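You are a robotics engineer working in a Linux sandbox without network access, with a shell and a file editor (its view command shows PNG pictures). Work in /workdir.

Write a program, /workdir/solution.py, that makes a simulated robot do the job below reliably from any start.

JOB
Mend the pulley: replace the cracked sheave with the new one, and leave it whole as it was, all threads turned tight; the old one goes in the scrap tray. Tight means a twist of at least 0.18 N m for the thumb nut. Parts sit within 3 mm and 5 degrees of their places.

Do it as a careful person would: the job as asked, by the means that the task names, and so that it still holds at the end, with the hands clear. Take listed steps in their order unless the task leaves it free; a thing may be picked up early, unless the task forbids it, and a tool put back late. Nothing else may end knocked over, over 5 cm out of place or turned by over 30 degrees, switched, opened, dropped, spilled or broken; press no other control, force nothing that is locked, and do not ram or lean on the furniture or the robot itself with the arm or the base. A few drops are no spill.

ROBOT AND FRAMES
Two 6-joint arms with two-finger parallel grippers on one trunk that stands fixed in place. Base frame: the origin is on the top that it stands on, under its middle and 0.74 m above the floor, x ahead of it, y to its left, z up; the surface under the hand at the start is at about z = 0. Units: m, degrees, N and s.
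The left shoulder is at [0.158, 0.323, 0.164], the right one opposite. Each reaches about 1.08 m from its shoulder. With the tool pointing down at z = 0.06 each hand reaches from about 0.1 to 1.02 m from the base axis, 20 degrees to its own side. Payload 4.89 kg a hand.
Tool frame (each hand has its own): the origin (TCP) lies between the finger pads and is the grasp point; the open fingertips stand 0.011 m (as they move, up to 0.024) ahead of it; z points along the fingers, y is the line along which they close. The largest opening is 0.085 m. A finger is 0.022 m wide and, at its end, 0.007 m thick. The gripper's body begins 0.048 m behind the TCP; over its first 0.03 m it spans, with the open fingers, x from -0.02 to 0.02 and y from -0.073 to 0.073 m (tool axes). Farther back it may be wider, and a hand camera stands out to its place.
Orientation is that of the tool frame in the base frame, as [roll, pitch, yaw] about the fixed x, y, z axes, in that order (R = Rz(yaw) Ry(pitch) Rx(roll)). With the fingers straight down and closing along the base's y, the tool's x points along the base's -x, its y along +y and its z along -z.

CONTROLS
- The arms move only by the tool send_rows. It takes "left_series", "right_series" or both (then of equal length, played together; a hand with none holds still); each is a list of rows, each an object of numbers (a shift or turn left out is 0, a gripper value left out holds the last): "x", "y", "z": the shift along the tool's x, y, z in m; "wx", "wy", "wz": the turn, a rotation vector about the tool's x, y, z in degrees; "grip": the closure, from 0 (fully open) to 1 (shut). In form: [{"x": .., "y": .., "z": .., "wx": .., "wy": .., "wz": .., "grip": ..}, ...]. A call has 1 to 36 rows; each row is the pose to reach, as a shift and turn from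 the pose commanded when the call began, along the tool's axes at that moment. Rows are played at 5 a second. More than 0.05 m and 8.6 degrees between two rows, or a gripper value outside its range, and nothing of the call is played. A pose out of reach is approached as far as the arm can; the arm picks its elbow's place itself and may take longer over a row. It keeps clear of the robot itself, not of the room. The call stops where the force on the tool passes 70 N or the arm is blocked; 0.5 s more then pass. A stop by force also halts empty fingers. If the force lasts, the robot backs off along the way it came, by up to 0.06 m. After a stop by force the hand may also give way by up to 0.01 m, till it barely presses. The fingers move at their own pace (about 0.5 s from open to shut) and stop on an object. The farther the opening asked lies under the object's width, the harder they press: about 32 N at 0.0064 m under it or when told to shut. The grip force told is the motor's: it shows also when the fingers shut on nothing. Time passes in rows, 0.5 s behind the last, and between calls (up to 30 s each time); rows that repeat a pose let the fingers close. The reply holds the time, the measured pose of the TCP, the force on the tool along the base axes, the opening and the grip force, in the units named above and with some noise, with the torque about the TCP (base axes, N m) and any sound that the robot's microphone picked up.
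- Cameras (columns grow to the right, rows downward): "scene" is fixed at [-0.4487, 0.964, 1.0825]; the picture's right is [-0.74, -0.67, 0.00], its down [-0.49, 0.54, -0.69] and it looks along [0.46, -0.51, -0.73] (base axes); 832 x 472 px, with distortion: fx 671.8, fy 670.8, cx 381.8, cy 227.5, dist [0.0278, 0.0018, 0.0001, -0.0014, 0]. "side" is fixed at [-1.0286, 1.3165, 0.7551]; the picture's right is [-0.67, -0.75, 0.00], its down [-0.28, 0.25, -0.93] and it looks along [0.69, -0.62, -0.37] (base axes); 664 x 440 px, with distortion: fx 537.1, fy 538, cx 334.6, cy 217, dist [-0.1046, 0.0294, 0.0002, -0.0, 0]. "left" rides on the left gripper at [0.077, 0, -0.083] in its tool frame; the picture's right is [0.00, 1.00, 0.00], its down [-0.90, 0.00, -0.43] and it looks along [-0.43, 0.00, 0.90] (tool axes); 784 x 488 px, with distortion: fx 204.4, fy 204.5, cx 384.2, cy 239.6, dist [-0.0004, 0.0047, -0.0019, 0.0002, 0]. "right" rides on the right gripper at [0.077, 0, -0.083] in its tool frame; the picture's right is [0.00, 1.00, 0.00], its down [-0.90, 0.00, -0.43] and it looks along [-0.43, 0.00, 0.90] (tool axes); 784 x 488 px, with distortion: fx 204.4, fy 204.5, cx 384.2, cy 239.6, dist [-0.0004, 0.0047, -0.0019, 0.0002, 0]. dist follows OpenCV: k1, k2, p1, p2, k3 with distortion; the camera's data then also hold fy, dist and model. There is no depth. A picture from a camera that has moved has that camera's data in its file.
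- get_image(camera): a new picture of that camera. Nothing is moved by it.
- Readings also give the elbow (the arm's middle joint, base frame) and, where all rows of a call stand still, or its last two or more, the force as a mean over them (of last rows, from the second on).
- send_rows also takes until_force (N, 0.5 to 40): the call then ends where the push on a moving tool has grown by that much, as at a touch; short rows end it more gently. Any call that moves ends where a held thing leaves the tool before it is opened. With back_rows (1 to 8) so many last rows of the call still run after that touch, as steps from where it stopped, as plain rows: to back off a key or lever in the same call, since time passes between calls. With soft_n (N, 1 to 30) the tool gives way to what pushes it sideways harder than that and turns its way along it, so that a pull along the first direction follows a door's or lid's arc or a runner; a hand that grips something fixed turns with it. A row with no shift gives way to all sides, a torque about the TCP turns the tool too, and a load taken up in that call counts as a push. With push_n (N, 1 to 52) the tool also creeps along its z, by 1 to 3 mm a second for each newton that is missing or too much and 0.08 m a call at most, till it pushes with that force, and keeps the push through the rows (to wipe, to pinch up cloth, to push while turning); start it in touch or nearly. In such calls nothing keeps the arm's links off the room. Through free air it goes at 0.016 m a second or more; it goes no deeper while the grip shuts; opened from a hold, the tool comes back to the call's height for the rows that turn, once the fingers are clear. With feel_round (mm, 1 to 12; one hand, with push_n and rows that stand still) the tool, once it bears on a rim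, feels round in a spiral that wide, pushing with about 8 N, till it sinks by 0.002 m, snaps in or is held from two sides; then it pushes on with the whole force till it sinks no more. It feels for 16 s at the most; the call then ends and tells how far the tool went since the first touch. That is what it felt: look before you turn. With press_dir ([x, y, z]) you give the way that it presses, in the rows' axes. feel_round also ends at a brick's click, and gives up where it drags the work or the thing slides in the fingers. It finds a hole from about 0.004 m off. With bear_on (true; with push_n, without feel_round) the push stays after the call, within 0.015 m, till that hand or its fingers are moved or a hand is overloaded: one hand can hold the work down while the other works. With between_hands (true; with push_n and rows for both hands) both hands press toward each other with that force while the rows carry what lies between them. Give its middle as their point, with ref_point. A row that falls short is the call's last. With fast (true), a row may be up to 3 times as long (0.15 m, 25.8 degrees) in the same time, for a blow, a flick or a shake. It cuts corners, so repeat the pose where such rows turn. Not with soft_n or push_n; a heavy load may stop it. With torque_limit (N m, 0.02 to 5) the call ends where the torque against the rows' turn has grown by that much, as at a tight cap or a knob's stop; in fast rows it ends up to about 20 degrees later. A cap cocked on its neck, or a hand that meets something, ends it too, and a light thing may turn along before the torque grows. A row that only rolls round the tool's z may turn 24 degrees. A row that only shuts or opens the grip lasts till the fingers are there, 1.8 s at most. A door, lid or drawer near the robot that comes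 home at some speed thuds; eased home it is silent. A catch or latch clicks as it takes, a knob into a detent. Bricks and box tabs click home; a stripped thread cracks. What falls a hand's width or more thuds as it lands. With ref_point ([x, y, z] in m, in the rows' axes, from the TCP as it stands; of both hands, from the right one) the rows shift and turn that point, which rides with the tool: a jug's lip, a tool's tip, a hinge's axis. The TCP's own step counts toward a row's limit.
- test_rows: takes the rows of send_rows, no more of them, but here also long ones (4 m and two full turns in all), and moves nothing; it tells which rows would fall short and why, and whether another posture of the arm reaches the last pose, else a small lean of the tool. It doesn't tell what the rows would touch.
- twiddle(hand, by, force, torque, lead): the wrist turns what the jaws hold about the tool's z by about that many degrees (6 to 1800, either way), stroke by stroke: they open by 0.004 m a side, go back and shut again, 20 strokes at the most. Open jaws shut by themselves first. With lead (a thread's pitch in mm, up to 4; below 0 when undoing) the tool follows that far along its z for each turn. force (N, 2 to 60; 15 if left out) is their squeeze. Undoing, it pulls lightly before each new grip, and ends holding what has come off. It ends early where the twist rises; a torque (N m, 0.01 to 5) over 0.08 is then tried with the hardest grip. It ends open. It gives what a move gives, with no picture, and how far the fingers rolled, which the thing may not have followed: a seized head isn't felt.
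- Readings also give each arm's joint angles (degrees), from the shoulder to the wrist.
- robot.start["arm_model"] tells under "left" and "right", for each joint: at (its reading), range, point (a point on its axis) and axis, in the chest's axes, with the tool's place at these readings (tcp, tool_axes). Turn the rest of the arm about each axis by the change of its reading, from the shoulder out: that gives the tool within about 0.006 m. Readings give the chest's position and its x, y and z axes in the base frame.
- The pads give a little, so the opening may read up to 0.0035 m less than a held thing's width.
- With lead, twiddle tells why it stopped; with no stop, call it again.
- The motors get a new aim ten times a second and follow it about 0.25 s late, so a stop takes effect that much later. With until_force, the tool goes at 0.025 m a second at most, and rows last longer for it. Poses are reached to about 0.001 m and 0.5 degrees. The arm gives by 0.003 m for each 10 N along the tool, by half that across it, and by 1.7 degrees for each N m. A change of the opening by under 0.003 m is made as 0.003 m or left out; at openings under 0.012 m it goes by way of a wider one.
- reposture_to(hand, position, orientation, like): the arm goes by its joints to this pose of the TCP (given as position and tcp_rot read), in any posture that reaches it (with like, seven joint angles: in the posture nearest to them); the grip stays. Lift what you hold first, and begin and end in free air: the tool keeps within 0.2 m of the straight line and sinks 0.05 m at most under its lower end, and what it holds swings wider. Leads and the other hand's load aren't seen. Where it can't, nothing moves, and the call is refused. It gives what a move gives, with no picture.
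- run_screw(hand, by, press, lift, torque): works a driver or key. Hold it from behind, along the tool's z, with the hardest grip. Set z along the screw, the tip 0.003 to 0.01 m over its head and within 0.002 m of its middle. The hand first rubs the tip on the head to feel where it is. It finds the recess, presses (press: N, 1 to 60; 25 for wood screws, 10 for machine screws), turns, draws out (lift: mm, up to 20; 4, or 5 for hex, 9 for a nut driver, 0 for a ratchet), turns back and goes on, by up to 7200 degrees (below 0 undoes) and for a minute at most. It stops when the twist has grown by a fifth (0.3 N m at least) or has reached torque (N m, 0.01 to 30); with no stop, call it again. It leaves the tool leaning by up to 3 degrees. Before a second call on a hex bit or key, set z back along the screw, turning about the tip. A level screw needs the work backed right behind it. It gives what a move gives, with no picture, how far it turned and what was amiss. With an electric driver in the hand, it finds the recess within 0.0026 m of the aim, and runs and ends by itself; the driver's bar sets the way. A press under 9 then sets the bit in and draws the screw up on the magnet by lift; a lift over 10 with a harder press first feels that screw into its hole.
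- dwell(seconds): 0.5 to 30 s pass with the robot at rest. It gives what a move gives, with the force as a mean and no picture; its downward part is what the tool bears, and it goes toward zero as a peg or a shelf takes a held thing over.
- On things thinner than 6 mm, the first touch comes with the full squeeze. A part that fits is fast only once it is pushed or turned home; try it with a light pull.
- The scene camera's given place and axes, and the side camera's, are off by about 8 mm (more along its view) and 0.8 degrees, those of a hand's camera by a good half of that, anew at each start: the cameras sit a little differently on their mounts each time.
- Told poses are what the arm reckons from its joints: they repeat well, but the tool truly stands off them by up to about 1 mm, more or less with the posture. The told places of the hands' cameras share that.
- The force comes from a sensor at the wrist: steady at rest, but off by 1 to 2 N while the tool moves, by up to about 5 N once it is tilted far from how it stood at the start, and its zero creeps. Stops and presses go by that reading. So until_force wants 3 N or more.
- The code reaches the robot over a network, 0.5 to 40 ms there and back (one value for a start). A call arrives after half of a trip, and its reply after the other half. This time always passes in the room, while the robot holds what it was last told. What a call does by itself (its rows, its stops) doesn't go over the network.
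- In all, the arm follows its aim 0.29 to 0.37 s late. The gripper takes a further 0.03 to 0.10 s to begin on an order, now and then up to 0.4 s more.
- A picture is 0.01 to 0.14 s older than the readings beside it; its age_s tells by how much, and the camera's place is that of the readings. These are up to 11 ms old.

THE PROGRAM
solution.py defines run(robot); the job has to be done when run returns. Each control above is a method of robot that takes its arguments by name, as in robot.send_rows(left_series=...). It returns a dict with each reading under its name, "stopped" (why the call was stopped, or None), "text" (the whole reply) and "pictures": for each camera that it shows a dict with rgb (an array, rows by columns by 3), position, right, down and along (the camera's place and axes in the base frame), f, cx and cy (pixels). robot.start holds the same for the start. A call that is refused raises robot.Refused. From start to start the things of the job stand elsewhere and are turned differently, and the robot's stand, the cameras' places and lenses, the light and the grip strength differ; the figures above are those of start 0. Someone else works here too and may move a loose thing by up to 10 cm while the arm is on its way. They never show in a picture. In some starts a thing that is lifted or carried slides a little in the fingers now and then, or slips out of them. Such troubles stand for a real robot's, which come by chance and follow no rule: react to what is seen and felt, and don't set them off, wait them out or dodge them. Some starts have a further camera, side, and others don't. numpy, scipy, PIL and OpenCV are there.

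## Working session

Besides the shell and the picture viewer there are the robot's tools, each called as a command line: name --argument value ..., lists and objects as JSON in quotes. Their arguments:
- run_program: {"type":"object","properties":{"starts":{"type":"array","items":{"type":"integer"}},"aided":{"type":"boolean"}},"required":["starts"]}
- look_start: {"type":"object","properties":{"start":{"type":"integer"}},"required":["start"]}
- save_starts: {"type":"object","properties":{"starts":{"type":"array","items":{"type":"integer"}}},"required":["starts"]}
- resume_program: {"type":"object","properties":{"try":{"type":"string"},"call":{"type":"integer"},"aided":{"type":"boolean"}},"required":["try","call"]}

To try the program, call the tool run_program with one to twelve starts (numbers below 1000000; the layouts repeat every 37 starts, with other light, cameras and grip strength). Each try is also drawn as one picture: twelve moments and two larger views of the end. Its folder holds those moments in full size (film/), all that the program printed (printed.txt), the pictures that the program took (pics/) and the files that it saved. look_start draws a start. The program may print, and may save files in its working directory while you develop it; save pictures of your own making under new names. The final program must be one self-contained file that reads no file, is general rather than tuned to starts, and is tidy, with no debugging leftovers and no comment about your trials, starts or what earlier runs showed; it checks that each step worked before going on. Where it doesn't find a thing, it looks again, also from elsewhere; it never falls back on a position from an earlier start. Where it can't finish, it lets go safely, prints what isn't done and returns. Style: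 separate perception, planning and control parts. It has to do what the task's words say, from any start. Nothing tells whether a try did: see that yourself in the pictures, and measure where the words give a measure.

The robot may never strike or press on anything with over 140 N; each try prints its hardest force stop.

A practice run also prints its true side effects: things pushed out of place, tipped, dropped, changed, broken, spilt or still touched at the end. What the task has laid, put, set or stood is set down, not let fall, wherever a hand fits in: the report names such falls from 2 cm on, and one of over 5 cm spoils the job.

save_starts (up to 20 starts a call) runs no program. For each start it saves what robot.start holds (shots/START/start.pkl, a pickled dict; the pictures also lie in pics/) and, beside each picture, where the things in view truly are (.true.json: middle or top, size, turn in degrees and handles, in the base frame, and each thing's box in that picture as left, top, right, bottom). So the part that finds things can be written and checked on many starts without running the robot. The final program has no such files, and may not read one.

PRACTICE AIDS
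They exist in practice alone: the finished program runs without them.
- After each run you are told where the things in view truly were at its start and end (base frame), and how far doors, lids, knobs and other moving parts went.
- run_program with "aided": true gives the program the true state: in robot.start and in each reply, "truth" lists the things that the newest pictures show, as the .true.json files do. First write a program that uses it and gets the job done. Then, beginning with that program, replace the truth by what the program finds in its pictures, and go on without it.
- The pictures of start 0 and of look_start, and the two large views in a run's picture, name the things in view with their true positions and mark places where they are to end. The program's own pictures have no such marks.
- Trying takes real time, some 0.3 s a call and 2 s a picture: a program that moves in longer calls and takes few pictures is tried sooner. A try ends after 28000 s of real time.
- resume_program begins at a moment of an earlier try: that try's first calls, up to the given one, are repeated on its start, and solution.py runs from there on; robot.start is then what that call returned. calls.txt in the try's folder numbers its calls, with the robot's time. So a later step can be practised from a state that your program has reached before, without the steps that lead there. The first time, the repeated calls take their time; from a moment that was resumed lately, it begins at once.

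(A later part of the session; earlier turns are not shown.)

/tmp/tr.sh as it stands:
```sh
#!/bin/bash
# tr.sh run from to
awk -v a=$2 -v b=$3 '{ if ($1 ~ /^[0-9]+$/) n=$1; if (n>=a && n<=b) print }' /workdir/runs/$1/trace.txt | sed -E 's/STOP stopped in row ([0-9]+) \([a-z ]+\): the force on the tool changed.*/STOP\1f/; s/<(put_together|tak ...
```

run_program --starts '[13,25,30,53,41,44,45,46,48,49,51,55]' --aided true

```text
start 13: the program ran to its end; ended at 821 s after 443 calls; force stops 0; side effects: none; picture: runs/020_start13/film.png
truly, at the start (base frame, m): pulley shell middle [0.175, 0.153, 0.037], turned -93.0 degrees; sheave middle [0.16, 0.522, 0.007], turned -55.0 degrees; middle plate middle [0.173, 0.133, 0.039], turned -93.0 degrees; sheave middle [0.173, 0.133, 0.043], turned -93.0 degrees; outer cheek middle [0.173, 0.133, 0.055], turned -93.0 degrees; thumb nut middle [0.176, 0.178, 0.066], turned -93.0 degrees; thumb nut middle [0.171, 0.087, 0.066], turned -93.0 degrees; cracked sheave middle [0.173, 0.133, 0.019], turned -93.0 degrees; scrap top [0.167, -0.14, 0.004], turned -90.0 degrees; leaflet middle [0.452, 0.19, 0.133], turned -93.0 degrees; scrap tray middle [0.167, -0.14, 0.015], turned -90.0 degrees
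truly, at the end (base frame, m): pulley shell middle [0.172, 0.154, 0.037], turned -92.0 degrees; sheave middle [0.171, 0.133, 0.019], turned 123.0 degrees; middle plate middle [0.172, 0.133, 0.039], turned -93.0 degrees; sheave middle [0.172, 0.133, 0.043], turned -80.0 degrees; outer cheek middle [0.172, 0.133, 0.055], turned -92.0 degrees; thumb nut middle [0.173, 0.179, 0.066], turned 22.0 degrees; thumb nut middle [0.169, 0.087, 0.066], turned -170.0 degrees; cracked sheave middle [0.169, -0.12, 0.011], turned -90.0 degrees; scrap top [0.167, -0.14, 0.004], turned -90.0 degrees; scrap tray middle [0.167, -0.14, 0.015], turned -90.0 degrees
The first thumb nut is tight: 0.34 N m.
The second thumb nut is tight: 0.32 N m.
The pulley is mended.

start 25: the program ran to its end; ended at 775 s after 440 calls; force stops 0; side effects: none; picture: runs/020_start25/film.png
truly, at the start (base frame, m): pulley shell middle [0.292, 0.121, 0.037], turned -86.0 degrees; sheave middle [0.251, 0.505, 0.007], turned 97.0 degrees; middle plate middle [0.294, 0.1, 0.039], turned -86.0 degrees; outer cheek middle [0.294, 0.1, 0.055], turned -86.0 degrees; thumb nut middle [0.291, 0.146, 0.066], turned -86.0 degrees; thumb nut middle [0.297, 0.054, 0.066], turned -86.0 degrees; scrap top [0.267, -0.14, 0.004], turned -90.0 degrees; leaflet middle [0.537, 0.078, 0.133], turned -82.0 degrees; scrap tray middle [0.267, -0.14, 0.015], turned -90.0 degrees
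truly, at the end (base frame, m): pulley shell middle [0.293, 0.121, 0.037], turned -88.0 degrees; sheave middle [0.294, 0.1, 0.019], turned 108.0 degrees; middle plate middle [0.293, 0.1, 0.039], turned -88.0 degrees; outer cheek middle [0.293, 0.1, 0.055], turned -88.0 degrees; thumb nut middle [0.292, 0.146, 0.066], turned -138.0 degrees; thumb nut middle [0.295, 0.054, 0.066], turned -86.0 degrees; cracked sheave middle [0.268, -0.141, 0.011], turned -119.0 degrees; scrap top [0.267, -0.14, 0.004], turned -90.0 degrees; scrap tray middle [0.267, -0.14, 0.015], turned -90.0 degrees; leaflet middle [0.537, 0.078, 0.133], turned -82.0 degrees
The first thumb nut is tight: 0.32 N m.
The second thumb nut is tight: 0.30 N m.
The pulley is mended.

start 30: the program ran to its end; ended at 905 s after 467 calls; force stops 0; side effects: none; picture: runs/020_start30/film.png
truly, at the start (base frame, m): pulley shell middle [0.143, 0.17, 0.037], turned -77.0 degrees; sheave middle [-0.076, 0.44, 0.007], turned 96.0 degrees; middle plate middle [0.148, 0.15, 0.039], turned -77.0 degrees; sheave middle [0.148, 0.15, 0.043], turned -77.0 degrees; outer cheek middle [0.148, 0.15, 0.055], turned -77.0 degrees; thumb nut middle [0.137, 0.194, 0.066], turned -77.0 degrees; thumb nut middle [0.158, 0.105, 0.066], turned -77.0 degrees; cracked sheave middle [0.148, 0.15, 0.019], turned -77.0 degrees; scrap top [0.117, -0.14, 0.004], turned -90.0 degrees; leaflet middle [0.384, 0.123, 0.133], turned -87.0 degrees; scrap tray middle [0.117, -0.14, 0.015], turned -90.0 degrees
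truly, at the end (base frame, m): pulley shell middle [0.143, 0.169, 0.037], turned -78.0 degrees; sheave middle [0.147, 0.149, 0.019], turned 99.0 degrees; middle plate middle [0.147, 0.148, 0.039], turned -78.0 degrees; sheave middle [0.147, 0.148, 0.043], turned -88.0 degrees; outer cheek middle [0.147, 0.148, 0.055], turned -77.0 degrees; thumb nut middle [0.137, 0.193, 0.066], turned -138.0 degrees; thumb nut middle [0.157, 0.103, 0.066], turned -93.0 degrees; cracked sheave middle [0.118, -0.118, 0.011], turned -90.0 degrees; scrap top [0.117, -0.14, 0.004], turned -90.0 degrees; scrap tray middle [0.117, -0.14, 0.015], turned -90.0 degrees; leaflet middle [0.384, 0.123, 0.133], turned -87.0 degrees
Mishap: the left hand fell short.
The first thumb nut is tight: 0.28 N m.
The second thumb nut is tight: 0.28 N m.
The pulley is mended.

start 53: the program ran to its end; ended at 767 s after 410 calls; force stops 0; side effects: none; picture: runs/020_start53/film.png
truly, at the start (base frame, m): pulley shell middle [0.327, 0.14, 0.037], turned -122.0 degrees; sheave middle [0.176, 0.366, 0.007], turned 149.0 degrees; middle plate middle [0.315, 0.122, 0.039], turned -122.0 degrees; sheave middle [0.315, 0.122, 0.043], turned -122.0 degrees; outer cheek middle [0.315, 0.122, 0.055], turned -122.0 degrees; thumb nut middle [0.34, 0.161, 0.066], turned -122.0 degrees; thumb nut middle [0.291, 0.084, 0.066], turned -122.0 degrees; cracked sheave middle [0.315, 0.122, 0.019], turned -122.0 degrees; scrap top [0.317, -0.14, 0.004], turned -90.0 degrees; leaflet middle [0.558, 0.124, 0.133], turned -92.0 degrees; scrap tray middle [0.317, -0.14, 0.015], turned -90.0 degrees
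truly, at the end (base frame, m): pulley shell middle [0.332, 0.145, 0.037], turned -122.0 degrees; sheave middle [0.321, 0.127, 0.019], turned 7.0 degrees; middle plate middle [0.321, 0.128, 0.039], turned -121.0 degrees; sheave middle [0.321, 0.127, 0.043], turned -134.0 degrees; outer cheek middle [0.321, 0.127, 0.055], turned -121.0 degrees; thumb nut middle [0.345, 0.167, 0.066], turned -26.0 degrees; thumb nut middle [0.297, 0.088, 0.066], turned -111.0 degrees; cracked sheave middle [0.319, -0.141, 0.011], turned -121.0 degrees; scrap top [0.317, -0.14, 0.004], turned -90.0 degrees; scrap tray middle [0.317, -0.14, 0.015], turned -90.0 degrees
The first thumb nut is tight: 0.31 N m.
The second thumb nut is tight: 0.26 N m.
The pulley is mended.

start 41: the program ran to its end; ended at 788 s after 432 calls; force stops 0; side effects: none; picture: runs/020_start41/film.png
truly, at the start (base frame, m): pulley shell middle [0.319, 0.17, 0.037], turned -98.0 degrees; sheave middle [0.225, 0.416, 0.007], turned -162.0 degrees; middle plate middle [0.316, 0.15, 0.039], turned -98.0 degrees; sheave middle [0.316, 0.15, 0.043], turned -98.0 degrees; outer cheek middle [0.316, 0.15, 0.055], turned -98.0 degrees; thumb nut middle [0.323, 0.195, 0.066], turned -98.0 degrees; thumb nut middle [0.31, 0.104, 0.066], turned -98.0 degrees; cracked sheave middle [0.316, 0.15, 0.019], turned -98.0 degrees; scrap top [0.317, -0.14, 0.004], turned -90.0 degrees; leaflet middle [0.577, 0.201, 0.133], turned -90.0 degrees; scrap tray middle [0.317, -0.14, 0.015], turned -90.0 degrees
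truly, at the end (base frame, m): pulley shell middle [0.319, 0.174, 0.037], turned -105.0 degrees; sheave middle [0.313, 0.154, 0.019], turned 84.0 degrees; middle plate middle [0.313, 0.155, 0.039], turned -105.0 degrees; outer cheek middle [0.313, 0.154, 0.055], turned -105.0 degrees; thumb nut middle [0.325, 0.199, 0.066], turned 6.0 degrees; thumb nut middle [0.301, 0.11, 0.066], turned 177.0 degrees; cracked sheave middle [0.316, -0.141, 0.011], turned -120.0 degrees; scrap top [0.317, -0.14, 0.004], turned -90.0 degrees; scrap tray middle [0.317, -0.14, 0.015], turned -90.0 degrees
Mishap: the fingers didn't shut on the outer cheek.
The first thumb nut is tight: 0.27 N m.
The second thumb nut is tight: 0.32 N m.
The pulley is mended.

start 44: the program ran to its end; ended at 763 s after 434 calls; force stops 0; side effects: none; picture: runs/020_start44/film.png
truly, at the start (base frame, m): pulley shell middle [0.3, 0.093, 0.037], turned -121.0 degrees; sheave middle [0.261, 0.428, 0.007], turned -118.0 degrees; middle plate middle [0.289, 0.075, 0.039], turned -121.0 degrees; sheave middle [0.289, 0.075, 0.043], turned -121.0 degrees; outer cheek middle [0.289, 0.075, 0.055], turned -121.0 degrees; thumb nut middle [0.313, 0.115, 0.066], turned -121.0 degrees; thumb nut middle [0.266, 0.036, 0.066], turned -121.0 degrees; cracked sheave middle [0.289, 0.075, 0.019], turned -121.0 degrees; scrap top [0.317, -0.14, 0.004], turned -90.0 degrees; leaflet middle [0.604, 0.228, 0.133], turned -91.0 degrees; scrap tray middle [0.317, -0.14, 0.015], turned -90.0 degrees
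truly, at the end (base frame, m): pulley shell middle [0.303, 0.097, 0.037], turned -119.0 degrees; sheave middle [0.293, 0.079, 0.019], turned -167.0 degrees; middle plate middle [0.293, 0.079, 0.039], turned -119.0 degrees; sheave middle [0.293, 0.079, 0.043], turned -132.0 degrees; outer cheek middle [0.293, 0.079, 0.055], turned -118.0 degrees; thumb nut middle [0.315, 0.119, 0.066], turned -46.0 degrees; thumb nut middle [0.27, 0.039, 0.066], turned 119.0 degrees; cracked sheave middle [0.318, -0.141, 0.011], turned -120.0 degrees; scrap top [0.317, -0.14, 0.004], turned -90.0 degrees; scrap tray middle [0.317, -0.14, 0.015], turned -90.0 degrees
The first thumb nut is tight: 0.39 N m.
The second thumb nut is tight: 0.27 N m.
The pulley is mended.

start 45: the program ran to its end; ended at 809 s after 435 calls; force stops 0; side effects: none; picture: runs/020_start45/film.png
truly, at the start (base frame, m): pulley shell middle [0.283, 0.121, 0.037], turned -118.0 degrees; sheave middle [0.346, 0.439, 0.007], turned 109.0 degrees; middle plate middle [0.274, 0.102, 0.039], turned -118.0 degrees; sheave middle [0.274, 0.102, 0.043], turned -118.0 degrees; outer cheek middle [0.274, 0.102, 0.055], turned -118.0 degrees; thumb nut middle [0.295, 0.143, 0.066], turned -118.0 degrees; thumb nut middle [0.252, 0.062, 0.066], turned -118.0 degrees; cracked sheave middle [0.274, 0.102, 0.019], turned -118.0 degrees; scrap top [0.317, -0.14, 0.004], turned -90.0 degrees; leaflet middle [0.568, 0.134, 0.133], turned -86.0 degrees; scrap tray middle [0.317, -0.14, 0.015], turned -90.0 degrees
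truly, at the end (base frame, m): pulley shell middle [0.283, 0.126, 0.037], turned -125.0 degrees; sheave middle [0.271, 0.11, 0.019], turned 54.0 degrees; middle plate middle [0.271, 0.11, 0.039], turned -125.0 degrees; sheave middle [0.271, 0.109, 0.043], turned -136.0 degrees; outer cheek middle [0.271, 0.109, 0.055], turned -125.0 degrees; thumb nut middle [0.297, 0.147, 0.066], turned -101.0 degrees; thumb nut middle [0.244, 0.072, 0.066], turned 155.0 degrees; cracked sheave middle [0.319, -0.141, 0.011], turned -90.0 degrees; scrap top [0.317, -0.14, 0.004], turned -90.0 degrees; scrap tray middle [0.317, -0.14, 0.015], turned -90.0 degrees
The first thumb nut is tight: 0.30 N m.
The second thumb nut is tight: 0.26 N m.
The pulley is mended.

start 46: the program ran to its end; ended at 355 s after 187 calls; force stops 0; side effects: none; picture: runs/020_start46/film.png
truly, at the start (base frame, m): pulley shell middle [0.292, 0.18, 0.037], turned -79.0 degrees; sheave middle [0.384, 0.408, 0.007], turned 136.0 degrees; middle plate middle [0.296, 0.159, 0.039], turned -79.0 degrees; sheave middle [0.296, 0.159, 0.043], turned -79.0 degrees; outer cheek middle [0.296, 0.159, 0.055], turned -79.0 degrees; thumb nut middle [0.287, 0.205, 0.066], turned -79.0 degrees; thumb nut middle [0.305, 0.114, 0.066], turned -79.0 degrees; scrap top [0.317, -0.14, 0.004], turned -90.0 degrees; leaflet middle [0.573, 0.238, 0.133], turned -99.0 degrees; scrap tray middle [0.317, -0.14, 0.015], turned -90.0 degrees
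truly, at the end (base frame, m): pulley shell middle [0.292, 0.18, 0.037], turned -78.0 degrees; sheave middle [0.297, 0.161, 0.019], turned 83.0 degrees; middle plate middle [0.093, -0.019, 0.012], turned -77.0 degrees; sheave middle [0.373, 0.228, 0.01], turned -108.0 degrees; outer cheek middle [0.156, 0.192, 0.005], turned -78.0 degrees; thumb nut middle [0.228, 0.121, 0.01], turned -58.0 degrees; thumb nut middle [0.373, 0.156, 0.01], turned -61.0 degrees; cracked sheave middle [0.318, -0.14, 0.011], turned -83.0 degrees; scrap top [0.317, -0.14, 0.004], turned -90.0 degrees; scrap tray middle [0.317, -0.14, 0.015], turned -90.0 degrees
Mishap: the new sheave slipped from the fingers.
Stopped: the middle plate is out of reach. Not done: put the pulley together with the new sheave; turn the thumb nuts tight; leave the pulley in its place and check it.

start 48: the program ran to its end; ended at 764 s after 420 calls; force stops 0; side effects: none; picture: runs/020_start48/film.png
truly, at the start (base frame, m): pulley shell middle [0.345, 0.132, 0.037], turned -107.0 degrees; sheave middle [0.314, 0.42, 0.007], turned -74.0 degrees; middle plate middle [0.339, 0.112, 0.039], turned -107.0 degrees; sheave middle [0.339, 0.112, 0.043], turned -107.0 degrees; outer cheek middle [0.339, 0.112, 0.055], turned -107.0 degrees; thumb nut middle [0.352, 0.156, 0.066], turned -107.0 degrees; thumb nut middle [0.326, 0.068, 0.066], turned -107.0 degrees; cracked sheave middle [0.339, 0.112, 0.019], turned -107.0 degrees; scrap top [0.317, -0.14, 0.004], turned -90.0 degrees; leaflet middle [0.552, 0.255, 0.133], turned -84.0 degrees; scrap tray middle [0.317, -0.14, 0.015], turned -90.0 degrees
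truly, at the end (base frame, m): pulley shell middle [0.349, 0.133, 0.037], turned -101.0 degrees; sheave middle [0.345, 0.113, 0.019], turned 125.0 degrees; middle plate middle [0.345, 0.113, 0.039], turned -101.0 degrees; outer cheek middle [0.345, 0.113, 0.055], turned -101.0 degrees; thumb nut middle [0.354, 0.158, 0.066], turned 5.0 degrees; thumb nut middle [0.336, 0.067, 0.066], turned -59.0 degrees; cracked sheave middle [0.318, -0.14, 0.011], turned -120.0 degrees; scrap top [0.317, -0.14, 0.004], turned -90.0 degrees; scrap tray middle [0.317, -0.14, 0.015], turned -90.0 degrees
The first thumb nut is tight: 0.29 N m.
The second thumb nut is tight: 0.30 N m.
The pulley is mended.

start 49: the program ran to its end; ended at 752 s after 431 calls; force stops 0; side effects: none; picture: runs/020_start49/film.png
truly, at the start (base frame, m): pulley shell middle [0.194, 0.083, 0.037], turned -66.0 degrees; sheave middle [0.085, 0.276, 0.007], turned 1.0 degrees; middle plate middle [0.203, 0.064, 0.039], turned -66.0 degrees; sheave middle [0.203, 0.064, 0.043], turned -66.0 degrees; outer cheek middle [0.203, 0.064, 0.055], turned -66.0 degrees; thumb nut middle [0.184, 0.106, 0.066], turned -66.0 degrees; thumb nut middle [0.221, 0.022, 0.066], turned -66.0 degrees; cracked sheave middle [0.203, 0.064, 0.019], turned -66.0 degrees; scrap top [0.217, -0.19, 0.004], turned -90.0 degrees; leaflet middle [0.45, 0.121, 0.133], turned -90.0 degrees
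truly, at the end (base frame, m): pulley shell middle [0.197, 0.083, 0.037], turned -57.0 degrees; middle plate middle [0.208, 0.066, 0.039], turned -57.0 degrees; sheave middle [0.208, 0.066, 0.043], turned -76.0 degrees; outer cheek middle [0.208, 0.065, 0.055], turned -57.0 degrees; thumb nut middle [0.183, 0.104, 0.066], turned 16.0 degrees; thumb nut middle [0.233, 0.027, 0.066], turned -119.0 degrees; cracked sheave middle [0.217, -0.189, 0.011], turned -89.0 degrees; scrap top [0.217, -0.19, 0.004], turned -90.0 degrees; scrap tray middle [0.217, -0.19, 0.015], turned -90.0 degrees; leaflet middle [0.45, 0.121, 0.133], turned -90.0 degrees
The first thumb nut is tight: 0.29 N m.
The second thumb nut is tight: 0.38 N m.
The pulley is mended.

start 51: the program ran to its end; ended at 311 s after 155 calls; force stops 0; side effects: none; picture: runs/020_start51/film.png
truly, at the start (base frame, m): pulley shell middle [0.262, 0.035, 0.037], turned -106.0 degrees; sheave middle [0.252, 0.344, 0.007], turned 164.0 degrees; middle plate middle [0.256, 0.015, 0.039], turned -106.0 degrees; sheave middle [0.256, 0.015, 0.043], turned -106.0 degrees; outer cheek middle [0.256, 0.015, 0.055], turned -106.0 degrees; thumb nut middle [0.269, 0.059, 0.066], turned -106.0 degrees; thumb nut middle [0.243, -0.029, 0.066], turned -106.0 degrees; cracked sheave middle [0.256, 0.015, 0.019], turned -106.0 degrees; scrap top [0.267, -0.19, 0.004], turned -90.0 degrees; leaflet middle [0.501, 0.111, 0.133], turned -84.0 degrees; scrap tray middle [0.267, -0.19, 0.015], turned -90.0 degrees
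truly, at the end (base frame, m): pulley shell middle [0.261, 0.034, 0.037], turned -105.0 degrees; sheave middle [0.336, -0.023, 0.01], turned 104.0 degrees; middle plate middle [0.255, 0.014, 0.039], turned -105.0 degrees; sheave middle [0.255, 0.014, 0.043], turned -105.0 degrees; outer cheek middle [0.228, 0.114, 0.025], turned -97.0 degrees; thumb nut middle [0.193, 0.085, 0.01], turned -93.0 degrees; thumb nut middle [0.181, 0.025, 0.01], turned -86.0 degrees; scrap top [0.267, -0.19, 0.004], turned -90.0 degrees; scrap tray middle [0.267, -0.19, 0.015], turned -90.0 degrees; leaflet middle [0.501, 0.111, 0.133], turned -84.0 degrees
Mishap: the outer cheek slipped from the fingers.
Stopped: the outer cheek can't be found. Not done: take the pulley apart; put the cracked sheave in the scrap tray; put the pulley together with the new sheave; turn the thumb nuts tight; leave the pulley in its place and check it.

start 55: the program ran to its end; ended at 774 s after 423 calls; force stops 0; side effects: none; picture: runs/020_start55/film.png
truly, at the start (base frame, m): pulley shell middle [0.209, 0.09, 0.037], turned -103.0 degrees; sheave middle [0.035, 0.242, 0.007], turned 132.0 degrees; middle plate middle [0.204, 0.07, 0.039], turned -103.0 degrees; outer cheek middle [0.204, 0.07, 0.055], turned -103.0 degrees; thumb nut middle [0.214, 0.115, 0.066], turned -103.0 degrees; thumb nut middle [0.194, 0.025, 0.066], turned -103.0 degrees; scrap top [0.217, -0.19, 0.004], turned -90.0 degrees; leaflet middle [0.485, 0.2, 0.133], turned -81.0 degrees
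truly, at the end (base frame, m): pulley shell middle [0.208, 0.096, 0.037], turned -98.0 degrees; middle plate middle [0.206, 0.076, 0.039], turned -98.0 degrees; outer cheek middle [0.205, 0.076, 0.055], turned -98.0 degrees; thumb nut middle [0.212, 0.121, 0.066], turned 13.0 degrees; thumb nut middle [0.199, 0.03, 0.066], turned -54.0 degrees; cracked sheave middle [0.217, -0.189, 0.011], turned -120.0 degrees; scrap top [0.217, -0.19, 0.004], turned -90.0 degrees; scrap tray middle [0.217, -0.19, 0.015], turned -90.0 degrees
The first thumb nut is tight: 0.27 N m.
The second thumb nut is tight: 0.31 N m.
The pulley is mended.
```

```bash
cd /workdir && bash /tmp/tr.sh 020_start46 128 190 170 | grep -v "sightings" | tail -75; bash /tmp/tr.sh 020_start51 112 160 200
```

```text
128 r go<travel<hover<park 2 t254 [0.3718,0.228,0.0698] q7 -18.6 F [-0.3,0.5,-0.5] Tz 0.0 op 0.0521  
129 r lower<set_down<park 18 t259 [0.3724,0.2279,0.0251] q7 -18.7 F [0.0,0.2,1.7] Tz 0.0 op 0.0521 STOP18f
130 r open_to<set_down<park 1 t260 [0.3724,0.2279,0.025] q7 -18.7 F [0.15,0.1,0.94] Tz 0.01 op 0.0708  
131 r go<slide<rise<set_down 4 t261 [0.3722,0.2278,0.0751] q7 -18.7 F [0.7,-0.3,0.6] Tz 0.0 op 0.0708  
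132 r go<travel<hover<reach_for 2 t262 [0.3467,0.2052,0.1053] q7 -28.0 F [0.3,0.4,0.7] Tz 0.0 op 0.0748  
133 r go<travel<hover<reach_for 3 t264 [0.296,0.1594,0.1144] q7 -46.4 F [0.3,0.0,0.7] Tz 0.01 op 0.0748  
134 PIC right look<see_part<reach_for<take
    pulley [  0.2965   0.1591   0.0034 101.9827] shell 0.83/35 e(0.2 -0.8 0.9 -0.0); crack 0.00/0; middl 0.94/175 e(-0.6 -1.1 0.4 -0.0)
135 r go<slide<come_down<take 1 t265 [0.2963,0.1593,0.1142] q7 -46.5 F [0.7,0.2,0.4] Tz 0.0 op 0.0748  
136 r lower<come_down<take 17 t269 [0.2962,0.1593,0.0493] q7 -46.5 F [0.5,0.4,0.5] Tz 0.02 op 0.0748  
137 r shut_on<grasp<take 1 t270 [0.2964,0.1592,0.0498] q7 -46.8 F [0.1,0.12,2.74] Tz 0.04 op 0.0561  
138 r go<slide<rise<take 9 t273 [0.2963,0.1587,0.1127] q7 -46.8 F [-0.5,0.2,-0.2] Tz -0.01 op 0.0561  
139 r go<travel<hover<park 5 t275 [0.2022,0.0686,0.0959] q7 -43.0 F [0.7,0.4,-0.1] Tz 0.0 op 0.0561  
140 r go<travel<hover<park 3 t276 [0.1563,0.0233,0.0663] q7 -41.7 F [0.3,0.4,-0.3] Tz -0.01 op 0.0561  
141 r lower<set_down<park 18 t280 [0.1564,0.0238,0.023] q7 -41.7 F [0.6,1.1,1.2] Tz 0.01 op 0.0561 STOP16f
142 r open_to<set_down<park 1 t281 [0.1564,0.0238,0.023] q7 -41.7 F [0.53,1.03,1.13] Tz 0.02 op 0.0739  
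143 r go<slide<rise<set_down 4 t282 [0.1562,0.0235,0.0734] q7 -41.7 F [0.6,0.8,0.3] Tz 0.0 op 0.0739  
144 r go<travel<hover<reach_for 5 t284 [0.2968,0.1598,0.1151] q7 -46.7 F [0.7,0.2,0.1] Tz 0.0 op 0.0699  
145 PIC right look<see_part<reach_for<take
    pulley [  0.2968   0.1586   0.0029 101.8237] shell 0.99/134 e(0.6 -1.3 0.4 -0.2); crack 0.83/84 e(0.0 -1.1 -0.1)
146 r go<slide<come_down<take 1 t286 [0.2966,0.1596,0.1149] q7 -46.4 F [0.4,0.3,0.5] Tz -0.01 op 0.0699  
147 r lower<come_down<take<scrap_old_sheave 21 t290 [0.2969,0.1587,0.0341] q7 -46.3 F [0.4,0.2,0.8] Tz 0.0 op 0.0699  
148 r shut_on<grasp<take<scrap_old_sheave 1 t292 [0.2968,0.1588,0.0343] q7 -46.2 F [0.04,0.25,0.93] Tz 0.01 op 0.0521  
149 r go<slide<rise<take 11 t295 [0.2967,0.1588,0.1147] q7 -46.2 F [0.5,-0.3,-0.3] Tz -0.01 op 0.0521  
150 r go<travel<view_of<find_tray 9 t298 [0.3146,-0.1075,0.0911] q7 -58.6 F [-0.3,-0.1,-0.2] Tz -0.01 op 0.0521  
151 PIC right look<view_of<find_tray<scrap
    tray True [ 0.317 -0.141 90.   ]
152 r go<travel<hover<scrap 2 t299 [0.3169,-0.1406,0.0713] q7 -63.4 F [0.2,1.4,0.5] Tz 0.0 op 0.0517  
153 r lower<set_down<scrap<scrap_old_sheave 18 t303 [0.3172,-0.1404,0.0265] q7 -63.3 F [0.7,0.0,1.1] Tz 0.01 op 0.0517 STOP17f
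154 r open_to<set_down<scrap<scrap_old_sheave 1 t304 [0.3172,-0.1404,0.0265] q7 -63.3 F [0.51,0.02,1.01] Tz 0.01 op 0.0605  
155 r go<slide<rise<set_down 4 t305 [0.3171,-0.1405,0.0761] q7 -63.3 F [0.6,0.0,-0.1] Tz -0.01 op 0.0605  
156 r go<travel<hover<reach_for 5 t307 [0.3972,0.0312,0.065] q7 -63.1 F [0.7,-0.1,0.1] Tz 0.01 op 0.0703  
157 r go<travel<hover<reach_for 12 t310 [0.3838,0.4071,0.0683] q7 -59.8 F [0.3,0.4,0.3] Tz 0.0 op 0.0703  
158 PIC right look<see_part<reach_for<take
    part [ 0.3837  0.4083 -0.001  90.    ] sheav 1.00/147 e(-0.3 0.3 -1.0)
159 r go<slide<come_down<take 1 t311 [0.3836,0.4083,0.0679] q7 -59.8 F [0.8,0.8,0.8] Tz 0.01 op 0.0703  
160 r lower<come_down<take 12 t314 [0.3837,0.4081,0.021] q7 -59.8 F [0.0,0.4,1.3] Tz 0.03 op 0.0703  
161 r shut_on<grasp<take 1 t316 [0.3837,0.4082,0.0212] q7 -59.8 F [0.19,0.22,0.91] Tz 0.01 op 0.0504  
162 r go<slide<rise<take 6 t317 [0.3833,0.4081,0.0537] q7 -59.8 F [0.0,-0.2,0.9] Tz -0.01 op 0.0 STOP stopped in row 5 (right hand): the held thing left the tool; the com
## Mishap: the new sheave slipped from the fingers.
163 r open_to<back_off 1 t318 [0.3833,0.4081,0.0537] q7 -59.8 F [0.12,0.0,0.67] Tz -0.01 op 0.012  
164 r come_up<back_off 1 t319 [0.3833,0.408,0.0637] q7 -59.8 F [0.7,0.3,0.5] Tz -0.01 op 0.012  
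165 r go<travel<view_of<inspect 7 t321 [0.3572,0.4157,0.0945] q7 -103.5 F [0.4,-0.1,0.6] Tz -0.02 op 0.0853  
166 PIC right look<view_of<inspect<find_part
    part [ 0.3858  0.409  -0.0007 89.8002] sheav 0.94/130 e(-0.2 -0.0 -0.7)
167 r go<travel<hover<reach_for 2 t323 [0.3858,0.4091,0.0661] q7 -99.7 F [0.3,-0.6,0.6] Tz 0.01 op 0.0703  
168 PIC right look<see_part<reach_for<take
    part [ 0.3861  0.4091 -0.0005 89.8002] sheav 0.91/150 e(0.1 0.1 -0.5)
169 r go<slide<come_down<take 1 t324 [0.3856,0.4089,0.0664] q7 -99.9 F [1.2,0.3,0.8] Tz 0.0 op 0.0703  
170 r lower<come_down<take 12 t327 [0.386,0.4091,0.0211] q7 -99.9 F [0.1,-1.0,0.4] Tz 0.01 op 0.0703  
171 r shut_on<grasp<take 1 t328 [0.3858,0.409,0.0217] q7 -99.9 F [0.15,-1.03,0.23] Tz 0.01 op 0.0517  
172 r go<slide<rise<take 6 t330 [0.386,0.4092,0.0663] q7 -99.9 F [0.6,0.2,-0.2] Tz -0.02 op 0.0517  
173 r go<travel<hover<line_up 9 t333 [0.3669,0.214,0.1144] q7 -48.5 F [0.4,-0.4,-0.5] Tz -0.01 op 0.0517  
174 PIC right look<line_up<fit_in
    in_hand sheav 0.66/169 e(0.5 0.3 -0.1) [ 0.7 -0.1  0.6  0.1 -3.1 -0. ]
    pulley [  0.2961   0.1598   0.0013 101.7107] shell 0.81/155 e(-0.1 -0.1 -1.2 -0.3)
175 r go<travel<hover<fit_in 3 t334 [0.2971,0.1594,0.114] q7 -46.8 F [0.5,0.4,-0.4] Tz 0.01 op 0.0512  
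176 r go<slide<fit_in 4 t336 [0.2961,0.16,0.0827] q7 -46.7 F [0.3,-0.1,-0.4] Tz 0.01 op 0.0512  
177 r lower<push_down<fit_in 20 t341 [0.2967,0.1601,0.0349] q7 -46.7 F [0.2,0.3,1.4] Tz 0.01 op 0.0512 STOP20f
178 r lower<push_down<fit_in 5 t342 [0.297,0.16,0.0341] q7 -46.5 F [-1.1,-3.2,15.5] Tz -0.04 op 0.0512  
179 r lower<push_down<fit_in 2 t343 [0.2971,0.1601,0.0334] q7 -46.4 F [-1.8,-4.5,18.3] Tz -0.05 op 0.0512  
180 r open_to<fit_in 1 t345 [0.2971,0.16,0.0335] q7 -46.4 F [-0.19,-0.58,0.53] Tz 0.01 op 0.0699  
181 r go<slide<rise<fit_in 6 t347 [0.2975,0.1605,0.1082] q7 -46.6 F [0.4,0.2,-0.2] Tz 0.0 op 0.0699  
182 r go<travel<hover<reach_for 2 t348 [0.2518,0.1158,0.105] q7 -45.3 F [0.4,0.2,-0.5] Tz -0.01 op 0.0739  
183 r go<travel<hover<reach_for 4 t349 [0.1569,0.0228,0.0657] q7 -41.8 F [0.6,0.4,0.4] Tz 0.01 op 0.0739  
184 PIC right look<see_part<reach_for<take
    part [  0.092   -0.0188  -0.0029 102.6337] middl 0.69/183 e(-1.0 0.2 -2.9 -0.4)
## Stopped: the middle plate is out of reach. Not done: put the pulley together with the new sheave; turn the thumb nuts tight; leave the pulley in its place and check it
185 r open_to<back_off<leave 1 t351 [0.157,0.0229,0.0658] q7 -41.8 F [0.62,0.37,0.42] Tz 0.01 op 0.0848  
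186 r go<travel<rest<leave 10 t353 [0.2833,-0.1135,0.1538] q7 0.2 F [0.3,0.4,0.2] Tz -0.01 op 0.0848  
187 r go<travel<rest<leave 6 t355 [0.3599,-0.2194,0.3403] q7 -0.1 F [0.6,0.0,-0.1] Tz -0.02 op 0.0848  
112 r wait<is_anchored<unscrew<take 3 t230 [0.2673,0.058,0.0929] q7 -139.9 F [0.0,0.24,-0.14] Tz 0.0 op 0.0255  
113 r is_anchored<unscrew<take 4 t231 [0.2675,0.0579,0.0949] q7 -139.9 F [0.09,0.02,-0.46] Tz 0.02 op 0.0255  
114 r go<slide<rise<take 4 t233 [0.2674,0.0579,0.1194] q7 -139.9 F [0.1,-0.1,-0.3] Tz 0.0 op 0.0252  
115 r go<travel<hover<park 2 t234 [0.2163,0.0752,0.1043] q7 -134.0 F [0.0,0.1,-0.1] Tz -0.01 op 0.0252  
116 r go<travel<hover<park 2 t235 [0.1921,0.0837,0.0739] q7 -131.1 F [0.2,0.0,-0.2] Tz 0.02 op 0.0252  
117 r lower<set_down<park 18 t239 [0.1923,0.0842,0.0293] q7 -131.2 F [-0.1,0.1,0.8] Tz 0.0 op 0.0252 STOP17f
118 r open_to<set_down<park 1 t240 [0.1923,0.0842,0.0292] q7 -131.2 F [-0.01,-0.02,0.44] Tz 0.0 op 0.0444  
119 r go<slide<rise<set_down 4 t242 [0.1921,0.0837,0.079] q7 -131.2 F [0.1,0.1,-0.2] Tz 0.0 op 0.0444  
120 r go<travel<hover<reach_for 11 t245 [0.2335,0.0366,0.1147] q7 -60.1 F [-0.1,0.3,-0.1] Tz 0.0 op 0.0744  
121 r go<travel<hover<reach_for 6 t247 [0.2545,0.0143,0.1146] q7 -24.6 F [-0.2,0.3,-0.1] Tz 0.0 op 0.0744  
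122 PIC right look<see_part<reach_for<take
    pulley [ 0.2549  0.0137  0.0029 74.3754] shell 0.55/29 e(-0.6 -0.5 0.4 -0.6); crack 0.00/0; middl 1.00/3 e(-0.2 -0.3 -0.1 -0.7); sheav 0.00/0 e(-81.1 36.7 32.9); cheek 0.96/201 e(0.2 -0.4 -0.1 -0.
123 r go<slide<come_down<take 1 t248 [0.2553,0.0135,0.1144] q7 -25.3 F [-0.2,0.4,0.2] Tz 0.0 op 0.0744  
124 r lower<come_down<take 11 t251 [0.2552,0.0135,0.0725] q7 -25.3 F [-0.2,0.1,0.5] Tz 0.02 op 0.0744  
125 r shut_on<grasp<take 1 t252 [0.2552,0.0135,0.0726] q7 -25.3 F [-0.04,0.09,0.53] Tz 0.02 op 0.0559  
126 r go<slide<rise<take 6 t254 [0.2548,0.0135,0.114] q7 -25.3 F [0.1,-0.1,-0.4] Tz 0.01 op 0.0559  
127 r go<travel<hover<park 4 t256 [0.2252,0.1183,0.1061] q7 -25.3 F [0.0,-0.3,0.1] Tz 0.01 op 0.0 STOP stopped in row 4 (right hand): the held thing left the tool; the commanded pose is now the 
## Mishap: the outer cheek slipped from the fingers.
128 r go<travel<view_of<inspect 1 t257 [0.2251,0.1455,0.0921] q7 -29.5 F [0.3,-0.5,0.1] Tz 0.0 op 0.0847  
129 PIC right look<view_of<inspect<find_part
    sightings outer cheek [(0.741,0.229,0.112,84.335),(0.552,0.243,0.064,154.335),(0.441,0.215,0.128,49.335)]
    part None None
130 r go<travel<view_of<overviews 5 t259 [0.2254,0.0896,0.2822] q7 -32.6 F [-0.4,0.0,0.1] Tz 0.02 op 0.0847  
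131 PIC right look<view_of<overviews<find_part
    sightings outer cheek [(0.816,0.229,0.114,84.335),(0.504,0.241,0.066,149.335),(0.466,0.211,0.124,49.335)]
132 r go<travel<view_of<inspect 5 t261 [0.2296,0.1417,0.0923] q7 -30.1 F [0.0,-0.3,0.4] Tz 0.01 op 0.0847  
133 PIC right look<view_of<inspect<find_part
    sightings outer cheek [(0.748,0.231,0.114,84.335),(0.546,0.241,0.064,154.335),(0.436,0.211,0.126,44.335)]
    part None None
134 r go<travel<view_of<overviews 6 t264 [0.2426,0.0719,0.282] q7 -20.2 F [-0.2,0.2,0.0] Tz 0.0 op 0.0847  
135 PIC right look<view_of<overviews<find_part
    sightings outer cheek [(0.886,0.228,0.114,84.335),(0.495,0.242,0.066,149.335),(0.45,0.23,0.134,84.335)]
136 r go<travel<view_of<overviews 18 t268 [0.2362,-0.1756,0.2818] q7 87.5 F [0.1,0.1,0.2] Tz 0.02 op 0.0847  
137 PIC right look<view_of<overviews<find_part
    sightings outer cheek [(0.454,0.27,-0.232,4.335),(0.387,0.268,-0.154,-0.665),(0.38,0.238,-0.202,89.335)]
138 r go<travel<rest<use 12 t271 [0.3598,-0.2203,0.3401] q7 0.1 F [-0.5,-0.2,-0.4] Tz 0.0 op 0.0847  
139 l go<travel<view_of<overviews 14 t276 [0.2967,0.4935,0.3225] q7 9.0 F [0.1,0.2,0.0] Tz 0.01 op 0.0851  
140 l go<travel<view_of<overviews 3 t277 [0.2593,0.4008,0.3399] q7 8.6 F [0.4,0.0,0.1] Tz 0.02 op 0.0851  
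141 l go<travel<view_of<overviews 2 t278 [0.26,0.3998,0.282] q7 8.9 F [0.3,0.3,0.1] Tz -0.01 op 0.0851  
142 PIC left look<view_of<overviews<find_part
    sightings outer cheek [(0.35,0.466,0.214,69.335)]
143 l go<travel<view_of<overviews 7 t280 [0.2601,0.2247,0.2606] q7 9.2 F [0.3,0.2,-0.2] Tz 0.0 op 0.0851  
144 l go<travel<view_of<overviews 16 t284 [0.0742,0.2448,0.2812] q7 -84.8 F [0.6,0.1,0.2] Tz 0.0 op 0.0851  
145 PIC left look<view_of<overviews<find_part
    sightings outer cheek [(0.565,0.232,0.066,144.335),(0.534,0.216,0.114,74.335),(0.431,0.242,0.048,149.335)]
146 l go<travel<view_of<overviews 19 t290 [-0.0738,0.219,0.3717] q7 -166.5 F [0.0,0.4,-0.1] Tz 0.0 op 0.0851  
147 l go<travel<view_of<overviews 6 t292 [-0.1068,0.3927,0.2816] q7 -166.3 F [0.0,-0.2,0.1] Tz 0.0 op 0.0851  
148 PIC left look<view_of<overviews<find_part
    sightings outer cheek []
149 l go<travel<view_of<overviews 9 t297 [0.0014,0.1151,0.265] q7 -166.6 F [-0.1,-0.4,-0.1] Tz 0.01 op 0.0851  
150 l go<travel<view_of<overviews 13 t300 [0.2851,0.3305,0.1684] q7 -161.5 F [-0.1,-0.1,0.0] Tz 0.01 op 0.0851  
151 l go<travel<view_of<overviews 6 t302 [0.2982,0.5218,0.1585] q7 -161.7 F [0.3,-0.2,0.0] Tz 0.01 op 0.0851  
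152 l go<travel<view_of<overviews 9 t304 [0.0898,0.6598,0.2816] q7 -161.6 F [0.5,0.1,0.0] Tz 0.0 op 0.0851  
153 PIC left look<view_of<overviews<find_part
    sightings outer cheek []
## Stopped: the outer cheek can't be found. Not done: take the pulley apart; put the cracked sheave in the scrap tray; put the pulley together with the new sheave; turn the thumb nuts tight; leave the
154 l go<travel<rest<use 12 t308 [0.0223,0.748,0.3111] q7 -78.3 F [0.4,0.1,0.4] Tz -0.01 op 0.0851  
155 l go<travel<rest<use 11 t310 [-0.0406,0.83,0.3403] q7 0.1 F [0.7,-0.2,0.0] Tz 0.0 op 0.0851  
```

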